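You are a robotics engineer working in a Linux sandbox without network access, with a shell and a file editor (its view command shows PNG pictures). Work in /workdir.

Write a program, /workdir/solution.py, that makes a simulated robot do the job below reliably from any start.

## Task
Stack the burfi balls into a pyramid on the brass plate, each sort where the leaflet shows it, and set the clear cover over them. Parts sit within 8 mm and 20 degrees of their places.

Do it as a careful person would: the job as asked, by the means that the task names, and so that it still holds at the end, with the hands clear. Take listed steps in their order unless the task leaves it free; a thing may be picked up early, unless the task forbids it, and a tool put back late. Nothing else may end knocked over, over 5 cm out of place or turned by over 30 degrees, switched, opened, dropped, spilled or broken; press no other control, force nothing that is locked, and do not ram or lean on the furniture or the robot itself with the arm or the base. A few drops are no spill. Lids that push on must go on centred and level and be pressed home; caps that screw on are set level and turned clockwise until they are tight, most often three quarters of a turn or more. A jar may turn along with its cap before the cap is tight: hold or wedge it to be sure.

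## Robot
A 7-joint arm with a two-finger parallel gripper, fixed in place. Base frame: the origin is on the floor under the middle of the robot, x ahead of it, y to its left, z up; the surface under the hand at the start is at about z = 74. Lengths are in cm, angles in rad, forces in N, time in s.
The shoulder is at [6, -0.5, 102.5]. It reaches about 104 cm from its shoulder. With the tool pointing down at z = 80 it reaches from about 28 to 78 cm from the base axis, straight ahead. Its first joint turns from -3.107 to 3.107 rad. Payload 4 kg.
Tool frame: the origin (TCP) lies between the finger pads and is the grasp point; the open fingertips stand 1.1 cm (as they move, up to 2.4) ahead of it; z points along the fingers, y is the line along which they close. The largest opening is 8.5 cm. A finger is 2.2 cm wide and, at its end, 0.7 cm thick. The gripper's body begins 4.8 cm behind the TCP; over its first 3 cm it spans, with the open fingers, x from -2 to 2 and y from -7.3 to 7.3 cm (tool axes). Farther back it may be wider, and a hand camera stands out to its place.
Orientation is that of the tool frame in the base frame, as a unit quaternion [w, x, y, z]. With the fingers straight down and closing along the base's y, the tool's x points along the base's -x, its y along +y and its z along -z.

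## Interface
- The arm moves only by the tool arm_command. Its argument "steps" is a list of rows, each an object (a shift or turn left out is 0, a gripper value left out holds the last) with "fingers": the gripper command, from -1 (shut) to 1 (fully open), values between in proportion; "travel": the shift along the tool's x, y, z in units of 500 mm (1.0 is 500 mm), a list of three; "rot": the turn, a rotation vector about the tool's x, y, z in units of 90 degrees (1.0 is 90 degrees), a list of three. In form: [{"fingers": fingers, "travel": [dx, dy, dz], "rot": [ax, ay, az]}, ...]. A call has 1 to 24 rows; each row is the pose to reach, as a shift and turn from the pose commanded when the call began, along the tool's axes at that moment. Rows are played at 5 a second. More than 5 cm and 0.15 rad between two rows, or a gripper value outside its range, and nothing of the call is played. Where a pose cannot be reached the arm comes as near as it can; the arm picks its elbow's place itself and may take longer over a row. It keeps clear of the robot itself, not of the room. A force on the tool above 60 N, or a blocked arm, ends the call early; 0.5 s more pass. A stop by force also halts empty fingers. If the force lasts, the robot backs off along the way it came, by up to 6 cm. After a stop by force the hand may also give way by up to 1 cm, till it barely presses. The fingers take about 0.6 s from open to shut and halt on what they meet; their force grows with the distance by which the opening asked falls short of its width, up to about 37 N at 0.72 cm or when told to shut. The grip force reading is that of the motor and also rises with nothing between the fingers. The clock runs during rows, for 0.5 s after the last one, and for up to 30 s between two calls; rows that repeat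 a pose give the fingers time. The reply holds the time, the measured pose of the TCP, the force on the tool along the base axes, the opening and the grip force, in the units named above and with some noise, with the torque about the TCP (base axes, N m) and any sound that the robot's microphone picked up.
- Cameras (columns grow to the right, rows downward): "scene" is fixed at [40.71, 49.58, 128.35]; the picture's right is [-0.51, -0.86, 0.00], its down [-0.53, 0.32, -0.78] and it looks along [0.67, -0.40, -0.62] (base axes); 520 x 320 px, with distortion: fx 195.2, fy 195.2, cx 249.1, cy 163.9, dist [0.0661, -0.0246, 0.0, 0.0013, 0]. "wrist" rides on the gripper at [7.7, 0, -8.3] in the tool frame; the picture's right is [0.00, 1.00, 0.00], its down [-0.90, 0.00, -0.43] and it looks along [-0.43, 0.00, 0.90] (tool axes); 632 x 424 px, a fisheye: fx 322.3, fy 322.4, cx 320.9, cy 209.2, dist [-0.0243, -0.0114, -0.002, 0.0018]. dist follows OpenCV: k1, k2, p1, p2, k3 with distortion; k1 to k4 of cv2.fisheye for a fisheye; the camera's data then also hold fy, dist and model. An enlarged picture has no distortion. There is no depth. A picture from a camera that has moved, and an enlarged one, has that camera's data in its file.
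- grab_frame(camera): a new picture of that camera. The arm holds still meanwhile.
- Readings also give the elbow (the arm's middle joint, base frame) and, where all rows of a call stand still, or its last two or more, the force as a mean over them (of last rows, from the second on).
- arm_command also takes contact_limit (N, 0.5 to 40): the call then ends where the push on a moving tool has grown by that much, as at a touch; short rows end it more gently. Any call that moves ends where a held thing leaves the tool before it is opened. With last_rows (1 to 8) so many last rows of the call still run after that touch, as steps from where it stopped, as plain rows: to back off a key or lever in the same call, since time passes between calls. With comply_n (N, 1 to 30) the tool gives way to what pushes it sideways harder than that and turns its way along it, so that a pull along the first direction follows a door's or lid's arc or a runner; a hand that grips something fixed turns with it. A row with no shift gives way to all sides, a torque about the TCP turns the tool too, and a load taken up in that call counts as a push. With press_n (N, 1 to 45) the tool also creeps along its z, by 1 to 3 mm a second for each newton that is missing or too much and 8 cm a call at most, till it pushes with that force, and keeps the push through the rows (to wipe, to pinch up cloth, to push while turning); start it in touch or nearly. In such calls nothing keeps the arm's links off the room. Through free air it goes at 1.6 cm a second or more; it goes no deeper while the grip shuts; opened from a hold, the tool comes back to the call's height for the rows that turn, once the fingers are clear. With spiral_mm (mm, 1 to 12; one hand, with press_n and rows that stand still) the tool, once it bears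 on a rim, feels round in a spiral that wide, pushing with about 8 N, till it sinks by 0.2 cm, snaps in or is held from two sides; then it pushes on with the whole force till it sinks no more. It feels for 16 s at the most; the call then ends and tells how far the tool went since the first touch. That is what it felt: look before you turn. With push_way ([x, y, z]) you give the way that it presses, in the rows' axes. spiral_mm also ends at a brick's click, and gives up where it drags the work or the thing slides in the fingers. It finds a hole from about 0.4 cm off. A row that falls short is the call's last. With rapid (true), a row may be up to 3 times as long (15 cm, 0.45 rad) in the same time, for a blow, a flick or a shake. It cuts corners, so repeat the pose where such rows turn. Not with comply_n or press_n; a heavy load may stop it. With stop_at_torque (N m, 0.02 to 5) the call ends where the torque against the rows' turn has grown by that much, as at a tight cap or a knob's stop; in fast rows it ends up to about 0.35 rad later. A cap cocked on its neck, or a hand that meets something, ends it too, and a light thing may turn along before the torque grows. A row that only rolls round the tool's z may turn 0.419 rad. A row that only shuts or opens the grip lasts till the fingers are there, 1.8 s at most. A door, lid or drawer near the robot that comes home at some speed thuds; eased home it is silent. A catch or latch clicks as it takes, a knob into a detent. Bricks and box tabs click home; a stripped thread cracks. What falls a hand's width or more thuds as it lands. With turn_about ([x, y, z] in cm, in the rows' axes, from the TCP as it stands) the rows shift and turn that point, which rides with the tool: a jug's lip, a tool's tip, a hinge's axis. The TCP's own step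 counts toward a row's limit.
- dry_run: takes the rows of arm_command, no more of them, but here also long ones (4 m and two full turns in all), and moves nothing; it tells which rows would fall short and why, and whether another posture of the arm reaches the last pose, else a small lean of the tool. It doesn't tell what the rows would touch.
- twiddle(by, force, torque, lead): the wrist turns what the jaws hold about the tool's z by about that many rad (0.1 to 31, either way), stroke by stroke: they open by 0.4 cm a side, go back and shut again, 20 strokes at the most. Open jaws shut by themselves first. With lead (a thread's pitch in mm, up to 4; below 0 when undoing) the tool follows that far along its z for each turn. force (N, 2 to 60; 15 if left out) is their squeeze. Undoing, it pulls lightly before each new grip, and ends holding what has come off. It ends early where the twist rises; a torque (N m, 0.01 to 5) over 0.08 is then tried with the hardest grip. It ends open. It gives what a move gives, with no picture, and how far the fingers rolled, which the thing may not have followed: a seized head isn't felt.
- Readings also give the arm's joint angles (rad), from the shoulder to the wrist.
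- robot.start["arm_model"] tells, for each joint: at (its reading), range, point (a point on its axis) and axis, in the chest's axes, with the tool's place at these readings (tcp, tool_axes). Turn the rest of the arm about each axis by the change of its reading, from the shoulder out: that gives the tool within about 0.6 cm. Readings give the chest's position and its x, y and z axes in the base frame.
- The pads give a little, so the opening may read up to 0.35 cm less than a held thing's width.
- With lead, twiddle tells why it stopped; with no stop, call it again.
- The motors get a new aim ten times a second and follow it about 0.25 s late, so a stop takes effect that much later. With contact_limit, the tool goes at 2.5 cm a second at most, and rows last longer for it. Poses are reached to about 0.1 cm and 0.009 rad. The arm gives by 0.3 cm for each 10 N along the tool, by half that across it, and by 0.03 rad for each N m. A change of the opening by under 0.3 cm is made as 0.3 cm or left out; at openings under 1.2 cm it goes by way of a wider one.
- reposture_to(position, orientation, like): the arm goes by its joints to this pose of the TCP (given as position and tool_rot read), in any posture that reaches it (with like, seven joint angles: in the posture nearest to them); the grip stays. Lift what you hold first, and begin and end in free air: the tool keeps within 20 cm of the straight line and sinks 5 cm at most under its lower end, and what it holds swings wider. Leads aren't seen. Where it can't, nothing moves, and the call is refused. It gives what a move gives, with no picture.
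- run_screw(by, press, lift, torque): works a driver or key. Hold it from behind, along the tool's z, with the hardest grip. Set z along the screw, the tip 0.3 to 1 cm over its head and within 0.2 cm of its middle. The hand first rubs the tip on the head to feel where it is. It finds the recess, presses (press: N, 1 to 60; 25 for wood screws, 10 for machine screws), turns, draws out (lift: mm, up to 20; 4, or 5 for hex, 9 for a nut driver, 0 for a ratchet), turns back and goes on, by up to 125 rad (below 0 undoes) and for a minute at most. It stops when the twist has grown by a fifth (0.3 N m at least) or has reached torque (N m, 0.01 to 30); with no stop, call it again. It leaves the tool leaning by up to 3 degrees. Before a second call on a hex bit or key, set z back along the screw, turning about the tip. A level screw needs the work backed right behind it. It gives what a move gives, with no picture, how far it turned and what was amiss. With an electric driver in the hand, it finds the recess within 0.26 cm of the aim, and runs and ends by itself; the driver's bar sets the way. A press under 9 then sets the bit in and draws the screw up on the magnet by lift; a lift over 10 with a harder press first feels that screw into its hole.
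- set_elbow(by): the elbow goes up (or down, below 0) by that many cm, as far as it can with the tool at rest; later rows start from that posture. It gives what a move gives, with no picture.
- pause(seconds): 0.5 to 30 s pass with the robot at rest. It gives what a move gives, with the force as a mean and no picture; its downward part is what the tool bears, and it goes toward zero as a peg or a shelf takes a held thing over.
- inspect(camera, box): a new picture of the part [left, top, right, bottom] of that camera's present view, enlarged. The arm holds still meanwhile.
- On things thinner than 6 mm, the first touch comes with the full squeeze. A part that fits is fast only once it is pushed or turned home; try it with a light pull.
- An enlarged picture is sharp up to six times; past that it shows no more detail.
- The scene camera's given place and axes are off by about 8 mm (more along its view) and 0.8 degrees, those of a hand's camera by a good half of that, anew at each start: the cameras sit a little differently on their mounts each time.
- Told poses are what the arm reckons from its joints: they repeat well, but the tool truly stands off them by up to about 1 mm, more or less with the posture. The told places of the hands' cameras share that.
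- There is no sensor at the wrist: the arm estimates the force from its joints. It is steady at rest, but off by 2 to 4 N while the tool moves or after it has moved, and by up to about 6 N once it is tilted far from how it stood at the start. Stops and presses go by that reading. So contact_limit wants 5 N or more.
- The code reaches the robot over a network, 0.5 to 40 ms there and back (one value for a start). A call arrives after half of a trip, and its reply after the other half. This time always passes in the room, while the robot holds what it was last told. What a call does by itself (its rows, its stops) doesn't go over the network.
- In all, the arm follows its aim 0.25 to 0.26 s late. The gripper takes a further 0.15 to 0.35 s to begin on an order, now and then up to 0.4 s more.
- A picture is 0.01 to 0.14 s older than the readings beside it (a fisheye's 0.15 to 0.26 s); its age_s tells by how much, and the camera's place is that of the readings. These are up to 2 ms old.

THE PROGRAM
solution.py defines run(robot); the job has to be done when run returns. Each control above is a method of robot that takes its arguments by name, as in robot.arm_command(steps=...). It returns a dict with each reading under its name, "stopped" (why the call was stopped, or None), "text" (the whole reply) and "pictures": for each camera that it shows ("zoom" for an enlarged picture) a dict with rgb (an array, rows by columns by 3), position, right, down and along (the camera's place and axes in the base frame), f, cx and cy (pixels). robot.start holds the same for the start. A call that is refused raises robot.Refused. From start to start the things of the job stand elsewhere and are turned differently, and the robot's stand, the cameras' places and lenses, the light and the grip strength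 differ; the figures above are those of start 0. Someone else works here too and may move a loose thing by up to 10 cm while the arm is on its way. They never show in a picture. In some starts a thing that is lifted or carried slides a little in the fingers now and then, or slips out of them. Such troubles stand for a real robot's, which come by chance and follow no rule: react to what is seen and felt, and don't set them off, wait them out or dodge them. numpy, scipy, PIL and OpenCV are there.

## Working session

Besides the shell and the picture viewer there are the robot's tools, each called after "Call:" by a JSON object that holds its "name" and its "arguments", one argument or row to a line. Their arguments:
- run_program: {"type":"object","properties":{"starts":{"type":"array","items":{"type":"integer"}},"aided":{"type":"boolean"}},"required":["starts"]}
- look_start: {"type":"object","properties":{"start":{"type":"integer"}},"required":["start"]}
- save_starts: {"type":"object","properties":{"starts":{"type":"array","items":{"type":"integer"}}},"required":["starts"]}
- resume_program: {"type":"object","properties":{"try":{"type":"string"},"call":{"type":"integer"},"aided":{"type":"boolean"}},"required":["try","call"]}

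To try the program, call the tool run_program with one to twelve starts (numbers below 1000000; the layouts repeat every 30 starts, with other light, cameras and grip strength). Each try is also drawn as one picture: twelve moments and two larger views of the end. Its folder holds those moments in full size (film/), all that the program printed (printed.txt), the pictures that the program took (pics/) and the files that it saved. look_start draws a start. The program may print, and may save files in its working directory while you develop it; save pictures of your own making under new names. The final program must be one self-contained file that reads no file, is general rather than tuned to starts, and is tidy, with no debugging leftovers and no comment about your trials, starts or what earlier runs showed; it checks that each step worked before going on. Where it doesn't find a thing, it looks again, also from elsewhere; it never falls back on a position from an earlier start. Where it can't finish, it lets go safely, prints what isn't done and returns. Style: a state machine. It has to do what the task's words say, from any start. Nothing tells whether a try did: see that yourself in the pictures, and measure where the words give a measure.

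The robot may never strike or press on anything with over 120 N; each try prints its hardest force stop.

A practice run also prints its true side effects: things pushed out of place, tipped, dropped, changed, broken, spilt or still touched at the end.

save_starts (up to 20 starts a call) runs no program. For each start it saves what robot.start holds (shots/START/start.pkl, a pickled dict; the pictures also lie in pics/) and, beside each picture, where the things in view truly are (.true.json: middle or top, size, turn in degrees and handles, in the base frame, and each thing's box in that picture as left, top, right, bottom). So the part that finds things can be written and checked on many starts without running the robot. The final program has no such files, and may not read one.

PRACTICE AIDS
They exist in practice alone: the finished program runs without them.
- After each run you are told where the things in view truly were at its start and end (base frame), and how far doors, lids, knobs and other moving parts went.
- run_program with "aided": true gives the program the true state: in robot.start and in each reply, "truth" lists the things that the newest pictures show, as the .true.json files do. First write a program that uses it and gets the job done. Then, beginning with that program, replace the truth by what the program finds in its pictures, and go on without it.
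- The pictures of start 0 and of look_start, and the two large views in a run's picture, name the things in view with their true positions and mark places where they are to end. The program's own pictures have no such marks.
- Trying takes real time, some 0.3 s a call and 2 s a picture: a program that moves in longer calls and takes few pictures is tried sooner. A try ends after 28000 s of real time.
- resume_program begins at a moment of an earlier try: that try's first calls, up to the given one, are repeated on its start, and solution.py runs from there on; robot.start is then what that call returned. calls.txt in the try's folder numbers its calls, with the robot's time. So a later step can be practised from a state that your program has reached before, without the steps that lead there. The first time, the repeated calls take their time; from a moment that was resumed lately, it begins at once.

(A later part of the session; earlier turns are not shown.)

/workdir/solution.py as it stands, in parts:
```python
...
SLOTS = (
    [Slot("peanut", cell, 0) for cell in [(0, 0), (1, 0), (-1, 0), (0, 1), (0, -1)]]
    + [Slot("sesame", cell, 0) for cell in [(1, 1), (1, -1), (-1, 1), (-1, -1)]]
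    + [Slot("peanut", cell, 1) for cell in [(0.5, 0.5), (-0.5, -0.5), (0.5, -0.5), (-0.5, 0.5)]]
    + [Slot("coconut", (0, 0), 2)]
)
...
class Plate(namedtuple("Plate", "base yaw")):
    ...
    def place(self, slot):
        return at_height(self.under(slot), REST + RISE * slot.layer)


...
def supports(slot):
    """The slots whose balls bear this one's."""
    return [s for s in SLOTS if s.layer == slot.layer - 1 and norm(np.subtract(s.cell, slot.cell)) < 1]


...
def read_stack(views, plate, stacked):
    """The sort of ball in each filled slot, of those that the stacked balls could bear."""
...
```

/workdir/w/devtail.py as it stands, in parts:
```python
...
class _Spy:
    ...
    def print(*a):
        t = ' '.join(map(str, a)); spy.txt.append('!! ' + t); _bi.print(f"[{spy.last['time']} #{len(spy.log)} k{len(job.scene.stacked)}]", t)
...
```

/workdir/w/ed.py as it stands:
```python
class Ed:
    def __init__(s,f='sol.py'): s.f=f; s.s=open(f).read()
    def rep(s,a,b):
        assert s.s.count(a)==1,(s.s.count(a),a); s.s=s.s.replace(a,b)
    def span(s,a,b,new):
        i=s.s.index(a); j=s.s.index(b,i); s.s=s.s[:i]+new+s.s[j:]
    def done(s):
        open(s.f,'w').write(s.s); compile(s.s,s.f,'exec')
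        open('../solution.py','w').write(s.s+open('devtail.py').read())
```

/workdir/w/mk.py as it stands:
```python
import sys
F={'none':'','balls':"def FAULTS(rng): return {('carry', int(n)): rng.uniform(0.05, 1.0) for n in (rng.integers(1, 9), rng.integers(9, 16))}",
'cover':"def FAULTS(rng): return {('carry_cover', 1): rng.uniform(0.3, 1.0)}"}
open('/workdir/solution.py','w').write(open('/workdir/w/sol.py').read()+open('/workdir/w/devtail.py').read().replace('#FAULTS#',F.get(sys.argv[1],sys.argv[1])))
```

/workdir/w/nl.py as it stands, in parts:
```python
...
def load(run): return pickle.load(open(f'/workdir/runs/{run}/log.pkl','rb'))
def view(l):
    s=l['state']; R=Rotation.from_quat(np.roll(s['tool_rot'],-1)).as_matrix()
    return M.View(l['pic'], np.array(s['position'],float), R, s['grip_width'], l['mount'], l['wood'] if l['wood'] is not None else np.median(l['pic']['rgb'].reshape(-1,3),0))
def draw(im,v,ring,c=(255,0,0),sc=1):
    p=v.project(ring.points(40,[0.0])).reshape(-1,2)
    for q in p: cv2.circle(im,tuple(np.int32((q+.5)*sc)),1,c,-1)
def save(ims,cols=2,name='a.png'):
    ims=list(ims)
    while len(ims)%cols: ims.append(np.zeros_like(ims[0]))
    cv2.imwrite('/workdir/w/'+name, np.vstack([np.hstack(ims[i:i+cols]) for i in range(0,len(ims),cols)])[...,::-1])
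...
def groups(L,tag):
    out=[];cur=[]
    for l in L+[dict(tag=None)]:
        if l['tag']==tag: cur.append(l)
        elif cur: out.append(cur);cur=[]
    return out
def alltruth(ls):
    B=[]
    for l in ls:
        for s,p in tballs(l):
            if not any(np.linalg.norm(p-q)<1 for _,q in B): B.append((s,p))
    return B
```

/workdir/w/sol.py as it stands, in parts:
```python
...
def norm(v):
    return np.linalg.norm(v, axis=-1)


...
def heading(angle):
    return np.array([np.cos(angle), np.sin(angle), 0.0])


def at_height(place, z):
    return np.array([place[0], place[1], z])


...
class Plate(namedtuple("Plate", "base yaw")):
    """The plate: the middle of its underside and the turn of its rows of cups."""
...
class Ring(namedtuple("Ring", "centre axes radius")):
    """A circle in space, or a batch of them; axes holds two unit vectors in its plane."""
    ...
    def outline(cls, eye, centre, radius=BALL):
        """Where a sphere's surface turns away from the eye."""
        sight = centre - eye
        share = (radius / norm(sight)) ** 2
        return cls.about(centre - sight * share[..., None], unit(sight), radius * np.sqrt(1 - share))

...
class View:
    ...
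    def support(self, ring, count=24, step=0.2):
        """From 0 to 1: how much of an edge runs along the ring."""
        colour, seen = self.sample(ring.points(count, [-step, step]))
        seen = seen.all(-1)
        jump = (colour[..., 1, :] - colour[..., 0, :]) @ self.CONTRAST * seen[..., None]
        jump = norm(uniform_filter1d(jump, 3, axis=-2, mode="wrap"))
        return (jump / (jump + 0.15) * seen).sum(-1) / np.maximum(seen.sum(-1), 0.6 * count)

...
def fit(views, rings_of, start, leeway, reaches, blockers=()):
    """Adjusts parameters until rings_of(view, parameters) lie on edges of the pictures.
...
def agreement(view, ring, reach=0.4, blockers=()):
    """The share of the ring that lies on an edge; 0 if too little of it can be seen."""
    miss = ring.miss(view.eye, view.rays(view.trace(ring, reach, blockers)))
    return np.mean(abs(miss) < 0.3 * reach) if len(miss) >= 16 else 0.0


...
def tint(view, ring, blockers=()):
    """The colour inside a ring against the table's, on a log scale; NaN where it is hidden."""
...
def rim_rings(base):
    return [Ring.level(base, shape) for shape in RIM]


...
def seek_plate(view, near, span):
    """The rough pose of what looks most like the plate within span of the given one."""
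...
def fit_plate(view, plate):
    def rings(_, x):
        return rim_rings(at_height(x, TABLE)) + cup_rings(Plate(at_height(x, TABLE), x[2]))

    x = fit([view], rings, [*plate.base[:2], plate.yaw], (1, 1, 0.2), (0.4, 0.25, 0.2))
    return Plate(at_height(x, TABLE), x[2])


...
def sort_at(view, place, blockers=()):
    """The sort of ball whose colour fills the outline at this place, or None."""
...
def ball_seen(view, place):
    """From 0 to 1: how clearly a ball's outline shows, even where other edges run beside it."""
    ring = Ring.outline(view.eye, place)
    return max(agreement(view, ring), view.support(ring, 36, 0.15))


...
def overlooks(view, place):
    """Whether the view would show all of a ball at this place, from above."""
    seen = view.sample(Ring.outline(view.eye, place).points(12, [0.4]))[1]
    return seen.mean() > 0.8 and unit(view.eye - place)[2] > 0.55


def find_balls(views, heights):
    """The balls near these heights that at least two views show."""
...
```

View /workdir/w/a.png

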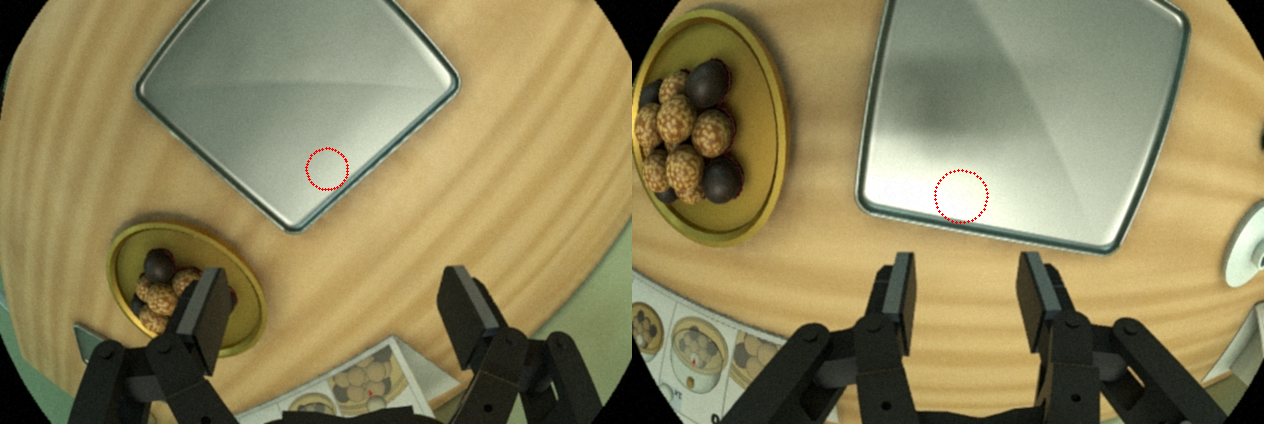

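```bash
cd /workdir/w; cat > d25.py <<'E'
from nl import *
A=[pickle.load(open(f'm{i}.pkl','rb')) for i in (0,1)]; rows=A[0][0]+A[1][0]; rims=A[0][1]+A[1][1]
low=[r for r in sorted(rims,key=lambda r:r[3]) if r[3]>0][:14]; ims=[]
for k,r in enumerate(low):
    l=load(r[0])[r[1]]; v=view(l); plate=M.Plate(*l['plate'])
    x=M.fit([v],lambda _,x:M.rim_rings(M.at_height(x,M.TABLE)),plate.base[:2],(1,1),(.25,.2)); b=M.at_height(x,M.TABLE)
    print(r[:3],'%.2f'%r[3],np.array([M.agreement(v,g,.2) for g in M.rim_rings(b)]),np.array([v.support(g,96,.12) for g in M.rim_rings(b)]))
    if k<4:
        im=l['pic']['rgb'].copy()
        for g in M.rim_rings(b)[:2]: draw(im,v,g)
        ims.append(im)
save(ims)
for n,j,sg in (('peanut',5,1),('coconut',None,1)):
    R=[r for r in rows if r[3]==n and np.isfinite(r[4]) and (r[2]=='survey')==(n=='peanut')]
    runs=sorted({r[0] for r in R}); med=[(round(float(np.median([r[j] if j else r[8]-r[4] for r in R if r[0]==u])),2),u) for u in runs]
    print(n,sorted(med)[:6])
E
python d25.py
```

```text
('010_start41', 25, 'carry') 0.28 [0.17 0.4  0.49 0.89] [0.52 0.53 0.59 0.62]
('012_start45', 129, 'set_down') 0.36 [0.27 0.46 0.46 0.52] [0.44 0.46 0.55 0.56]
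('010_start33', 67, 'carry') 0.38 [0.23 0.52 0.57 0.7 ] [0.49 0.42 0.58 0.61]
('014_start71', 46, 'check_stack') 0.47 [0.44 0.5  0.43 0.91] [0.54 0.56 0.54 0.66]
('013_start69', 36, 'carry') 0.47 [0.3  0.65 0.67 0.88] [0.57 0.54 0.62 0.65]
('011_start33', 37, 'set_down') 0.48 [0.47 0.48 0.7  0.33] [0.45 0.44 0.61 0.51]
('015_start95', 131, 'carry') 0.48 [0.47 0.49 0.22 0.31] [0.45 0.46 0.43 0.4 ]
('016_start102', 86, 'carry') 0.50 [1. 0. 0. 0.] [0.09 0.07 0.03 0.06]
('014_start76', 56, 'carry') 0.50 [0.53 0.47 0.33 0.22] [0.52 0.51 0.54 0.53]
('014_start78', 39, 'set_down') 0.51 [0.18 0.85 0.79 1.  ] [0.56 0.6  0.63 0.67]
('010_start33', 163, 'review') 0.54 [0.65 0.43 0.43 0.51] [0.51 0.65 0.52 0.66]
('017_start108', 39, 'set_down') 0.56 [0.14 0.98 0.91 0.92] [0.55 0.57 0.65 0.63]
('011_start48', 84, 'carry') 0.57 [0.61 0.53 0.32 0.85] [0.54 0.62 0.6  0.63]
('014_start79', 80, 'carry') 0.59 [0.43 0.76 0.89 0.8 ] [0.48 0.5  0.58 0.61]
peanut [(0.0, '013_start73'), (-0.0, '013_start76'), (0.01, '013_start77'), (0.08, '011_start33'), (0.08, '011_start48'), (0.09, '010_start42')]
coconut [(-0.62, '011_start43'), (-0.58, '016_start103'), (-0.57, '013_start73'), (-0.56, '011_start48'), (-0.51, '012_start64'), (-0.5, '012_start60')]
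```

View /workdir/w/a.png

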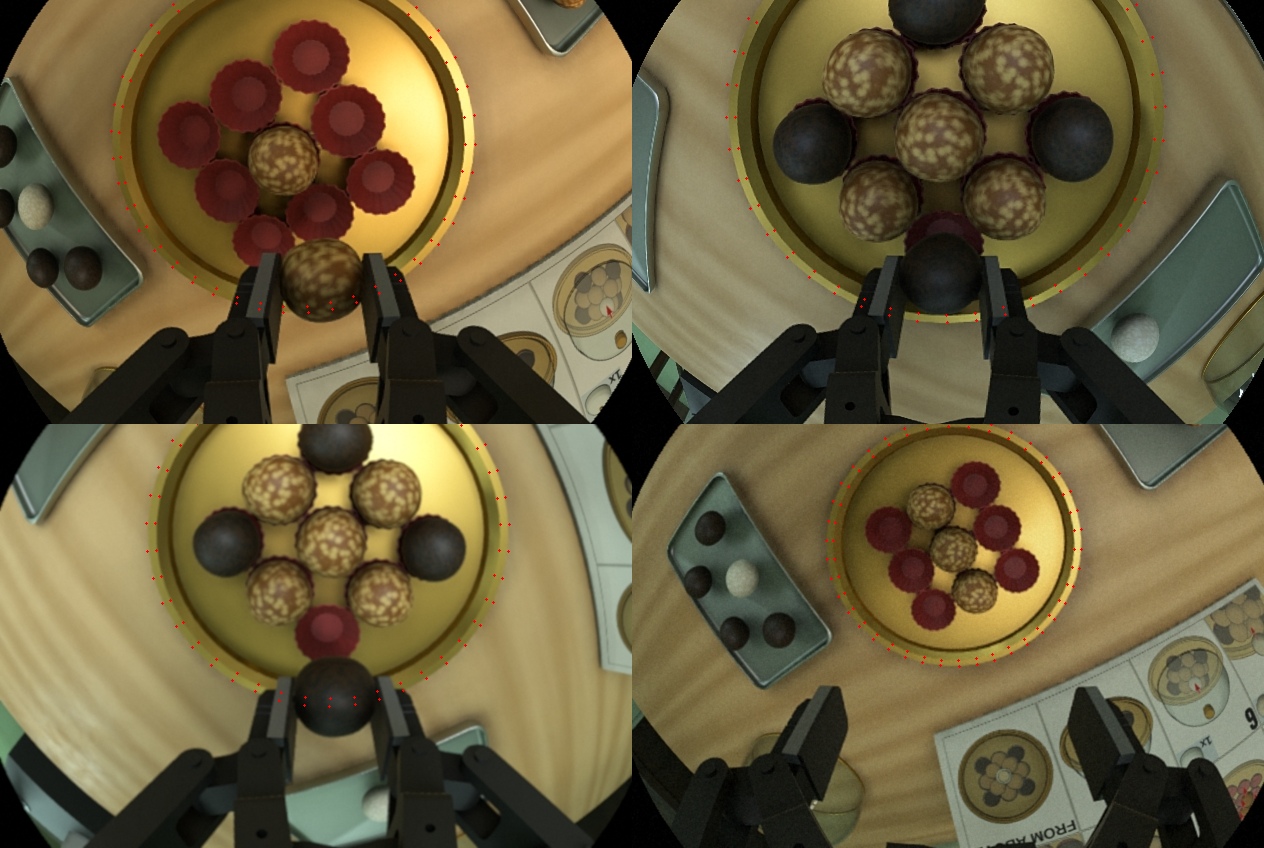

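```bash
cd /workdir/w; cat > d26.py <<'E'
from nl import *
import sys
A=[pickle.load(open(f'm{i}.pkl','rb')) for i in (0,1)]; rims=[r for r in A[0][1]+A[1][1] if r[3]>0 and r[:2]!=('016_start102',86)]
part=int(sys.argv[1]); rng=np.random.default_rng(part)
low={r[:2] for r in sorted(rims,key=lambda r:r[3])[:150]}
def sc(v,b):
    R=M.rim_rings(b)
    return [np.mean([M.agreement(v,g,.2) for g in R[:2]]),np.mean([M.agreement(v,g,.2) for g in R]),np.mean([M.agreement(v,g,.3) for g in R[:2]]),np.mean([v.support(g,96,.12) for g in R]),np.mean([v.support(g,96,.2) for g in R[:2]])]
def loc(v,b): return M.at_height(M.fit([v],lambda _,x:M.rim_rings(M.at_height(x,M.TABLE)),b[:2],(1,1),(.25,.2)),M.TABLE)
T=[];F=[];N=[]
for run in sorted({r[0] for r in rims})[part::2]:
    L=load(run)
    for r in rims:
        if r[0]!=run or not (r[:2] in low or rng.random()<.15 or 'cover' in r[2]): continue
        l=L[r[1]]; v=view(l); b=l['plate'][0]; T.append(sc(v,loc(v,b)))
        for d in (rng.uniform(.5,1.5),rng.uniform(1.5,10)):
            w=b+d*M.heading(rng.uniform(0,7)); s=loc(v,w)
            if M.norm(s-w)<.25: F.append(sc(v,s)+[M.norm(s-b)])
    S=[l for l in L if l['tag']=='survey' and l['plate']]
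    for l in [S[i] for i in rng.integers(len(S),size=3)]:
        v=view(l); p=M.fit_plate(v,M.seek_plate(v,M.Plate(M.at_height(v.tcp,74.),0.),26)); N.append(sc(v,p.base)+[M.norm(p.base-l['plate'][0])])
pickle.dump((T,F,N),open(f'r{part}.pkl','wb'))
E
(python d26.py 0 & python d26.py 1; wait); python - <<'E'
import pickle, numpy as np
np.set_printoptions(precision=2, suppress=True, linewidth=200)
A=[pickle.load(open(f'/workdir/w/r{i}.pkl','rb')) for i in (0,1)]; T,F,N=[np.array(A[0][k]+A[1][k]) for k in range(3)]
print('cols: agree2(.2) agree4(.2) agree2(.3) support4 support2')
print('true',len(T)); print(np.percentile(T,[0,.3,1,5],axis=0))
for lo,hi in((.4,.8),(.8,1.5),(1.5,20)):
    X=F[(F[:,5]>lo)&(F[:,5]<=hi),:5]; print('false',lo,hi,len(X)); print(np.percentile(X,[90,99,100],axis=0))
X=N[N[:,5]>.8,:5]; print('sought wrong',len(X)); print(np.percentile(X,[90,99,100],axis=0))
E
```

```text
cols: agree2(.2) agree4(.2) agree2(.3) support4 support2
true 1165
[[0.28 0.37 0.48 0.23 0.23]
 [0.47 0.42 0.62 0.33 0.39]
 [0.58 0.44 0.7  0.38 0.46]
 [0.73 0.49 0.79 0.41 0.52]]
false 0.4 0.8 322
[[0.32 0.29 0.39 0.42 0.52]
 [0.39 0.35 0.44 0.44 0.56]
 [0.41 0.39 0.46 0.47 0.59]]
false 0.8 1.5 310
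[[0.26 0.24 0.28 0.36 0.45]
 [0.32 0.29 0.32 0.39 0.48]
 [0.35 0.31 0.37 0.44 0.49]]
false 1.5 20 888
[[0.29 0.28 0.3  0.23 0.3 ]
 [0.37 0.33 0.36 0.3  0.37]
 [0.44 0.37 0.44 0.36 0.47]]
sought wrong 158
[[0.24 0.23 0.26 0.29 0.43]
 [0.33 0.3  0.35 0.33 0.5 ]
 [0.41 0.35 0.46 0.35 0.52]]
```

```bash
cd /workdir/w; cp sol.py sol_v3.py; python - <<'E'
from ed import Ed
e=Ed()
e.rep('RIM_SEEN = 0.44 ','RIM_SEEN = 0.48 ')
e.rep('agreement(view, ring, 0.2) for ring in rim_rings(plate.base)[:2]','agreement(view, ring, 0.3) for ring in rim_rings(plate.base)[:2]')
e.rep('if t.light < -0.7 and -0.25 < t.red < 0.12','if t.light < -0.45 and -0.25 < t.red < 0.12')
e.rep('t.darkest > t.light - 0.7 else','t.darkest > t.light - 0.9 else')
e.done()
E
cp sol_v3.py ../solution.py
cat > d27.py <<'E'
from nl import *
import glob, sys
seen=set(); runs=[]
for run in sorted(glob.glob('../runs/01[0-9]_*/log.pkl'))[::-1]:
    run=run.split('/')[-2]; s=run.split('_')[1]
    if s not in seen: seen.add(s); runs.append(run)
n=0
for run in runs[int(sys.argv[1])::2]:
    L=load(run); g=groups(L,'survey')[0]; vs=[view(l) for l in g]; T=alltruth(g); plate=M.Plate(*g[-1]['plate'])
    B=[b for b in M.find_balls(vs,[M.REST]) if M.norm((b.place-plate.base)[:2])>9.8]; n+=1
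    for b in B:
        if not any(s==b.sort and M.norm(q-b.place)<1 for s,q in T):
            W=[v for v in vs if M.overlooks(v,b.place)]
            print(run,'FALSE',b.sort,b.place,np.nanmedian([M.tint(v,M.Ring.outline(v.eye,b.place)) for v in W],0),'seen %.2f'%np.median([M.ball_seen(v,b.place) for v in W]),'%d/%d'%(sum(M.sort_at(v,b.place)==b.sort for v in W),len(W)),flush=True)
    for s,q in T:
        if not any(s==b.sort and M.norm(q-b.place)<1 for b in B): print(run,'MISSED',s,q,flush=True)
print(n,'surveys')
E
(python d27.py 0 > o0.txt 2>&1 & python d27.py 1 > o1.txt 2>&1; wait); cat o0.txt o1.txt
```

```text
010_start38 MISSED peanut [65.1 44.8 76. ]
010_start38 MISSED peanut [58.7 39.9 76. ]
010_start38 MISSED peanut [64.2 38.6 76. ]
34 surveys
019_start128 FALSE coconut [64.66 35.48 75.71] [ 0.67 -0.13 -0.46  0.01  0.43] seen 0.55 4/4
010_start42 FALSE coconut [65.52 30.77 76.18] [ 0.57 -0.17 -0.41  0.01  0.25] seen 0.55 2/2
010_start42 MISSED peanut [61.2 39.  76. ]
010_start37 MISSED peanut [58.4 39.7 76. ]
010_start37 MISSED peanut [64.  38.9 76. ]
010_start32 MISSED peanut [69.3 25.8 76. ]
33 surveys
```

```bash
cd /workdir/w; sed -e "s/    if s not in seen: seen.add(s); runs.append(run)/    if run[:3]=='012' or run[:3]=='019': runs.append(run)/" -e "s/^for run in runs\[int(sys.argv\[1\])::2\]:/for run,gi in [(r,i) for r in runs for i in range(len(groups(load(r),'survey')))][int(sys.argv[1])::2]:/" -e "s/groups(L,'survey')\[0\]/groups(L,'survey')[gi]/" -e "s/        if not any(s==b.sort and M.norm(q-b.place)<1 for b in B)/        if M.norm((q-plate.base)[:2])>9.8 and not any(s==b.sort and M.norm(q-b.place)<1 for b in B)/" d27.py > d28.py; (python d28.py 0 > o0.txt 2>&1 & python d28.py 1 > o1.txt 2>&1; wait); cat o0.txt o1.txt; grep -c '!!' ../runs/012*/notes.txt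; grep -l 'Not done' ../runs/012*/notes.txt
```

```text
012_start61 FALSE coconut [61.71 80.73 75.8 ] [-0.26 -0.21 -0.36  0.03 -1.1 ] seen 0.54 2/2
25 surveys
019_start128 FALSE coconut [64.66 35.48 75.71] [ 0.67 -0.13 -0.46  0.01  0.43] seen 0.55 4/4
25 surveys
../runs/012_start45/notes.txt:3
../runs/012_start49/notes.txt:6
../runs/012_start60/notes.txt:3
../runs/012_start61/notes.txt:3
../runs/012_start62/notes.txt:3
../runs/012_start63/notes.txt:3
../runs/012_start64/notes.txt:3
../runs/012_start65/notes.txt:3
../runs/012_start66/notes.txt:12
../runs/012_start67/notes.txt:3
../runs/012_start66/notes.txt
```

```bash
cd /workdir/w; python - <<'E'
from ed import Ed
e=Ed()
e.rep('t.darkest > t.light - 0.9 else','t.darkest > -0.85 else')
e.done()
E
cp sol_v3.py ../solution.py
cat > d29.py <<'E'
from nl import *
import glob, sys
n=bad=0
for run in sorted(glob.glob('../runs/01[1-9]_*/log.pkl'))[int(sys.argv[1])::2]:
    run=run.split('/')[-2]; L=load(run)
    G=[g[-3:] for g in groups(L,'review') if len(g)>2]+[g[-1:] for g in groups(L,'check_stack')]
    for g in G:
        plate=M.Plate(*g[-1]['plate']); T=alltruth(g); vs=[view(l) for l in g]
        st={M.SLOTS[i] for i in g[-1]['stacked']}
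        f=M.read_stack(vs,plate,st); n+=1
        tr={s:t for s in M.SLOTS for t,q in T if M.norm(q-plate.place(s))<.8}
        d=[(M.SLOTS.index(s),f.get(s),tr.get(s)) for s in M.SLOTS if f.get(s)!=tr.get(s) and not any(s in M.supports(u) for u in tr) and st.issuperset(M.supports(s))]
        if d: bad+=1; print(run,g[0]['tag'],'k',len(st),d,flush=True)
        if len(g)>1 and st:
            for b in M.find_balls(vs,[M.REST,M.REST+M.RISE]):
                if M.norm((b.place-plate.base)[:2])<9.78 and all(M.norm(b.place-plate.place(s))>2.5 for s in f) and not any(t==b.sort and M.norm(q-b.place)<1 for t,q in T):
                    print(run,'false stray',b,flush=True)
print(n,bad)
E
(python d29.py 0 > o0.txt 2>&1 & python d29.py 1 > o1.txt 2>&1; wait); cat o0.txt o1.txt
```

```text
584 0
587 0
```

```bash
cd /workdir/w; python mk.py none; diff sol_v3.py sol.py
```

```text
255c255
< RIM_SEEN = 0.44  # share of the rim's two top circles that has to lie on edges
---
> RIM_SEEN = 0.48  # share of the rim's two top circles that has to lie on edges
267c267
<     return np.mean([agreement(view, ring, 0.2) for ring in rim_rings(plate.base)[:2]])
---
>     return np.mean([agreement(view, ring, 0.3) for ring in rim_rings(plate.base)[:2]])
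326c326
<     if t.light < -0.7 and -0.25 < t.red < 0.12 and t.yellow < 0.05 and t.mottle < 0.15:
---
>     if t.light < -0.45 and -0.25 < t.red < 0.12 and t.yellow < 0.05 and t.mottle < 0.15:
329c329
<         return "coconut" if t.darkest > t.light - 0.7 else None
---
>         return "coconut" if t.darkest > -0.85 else None
```

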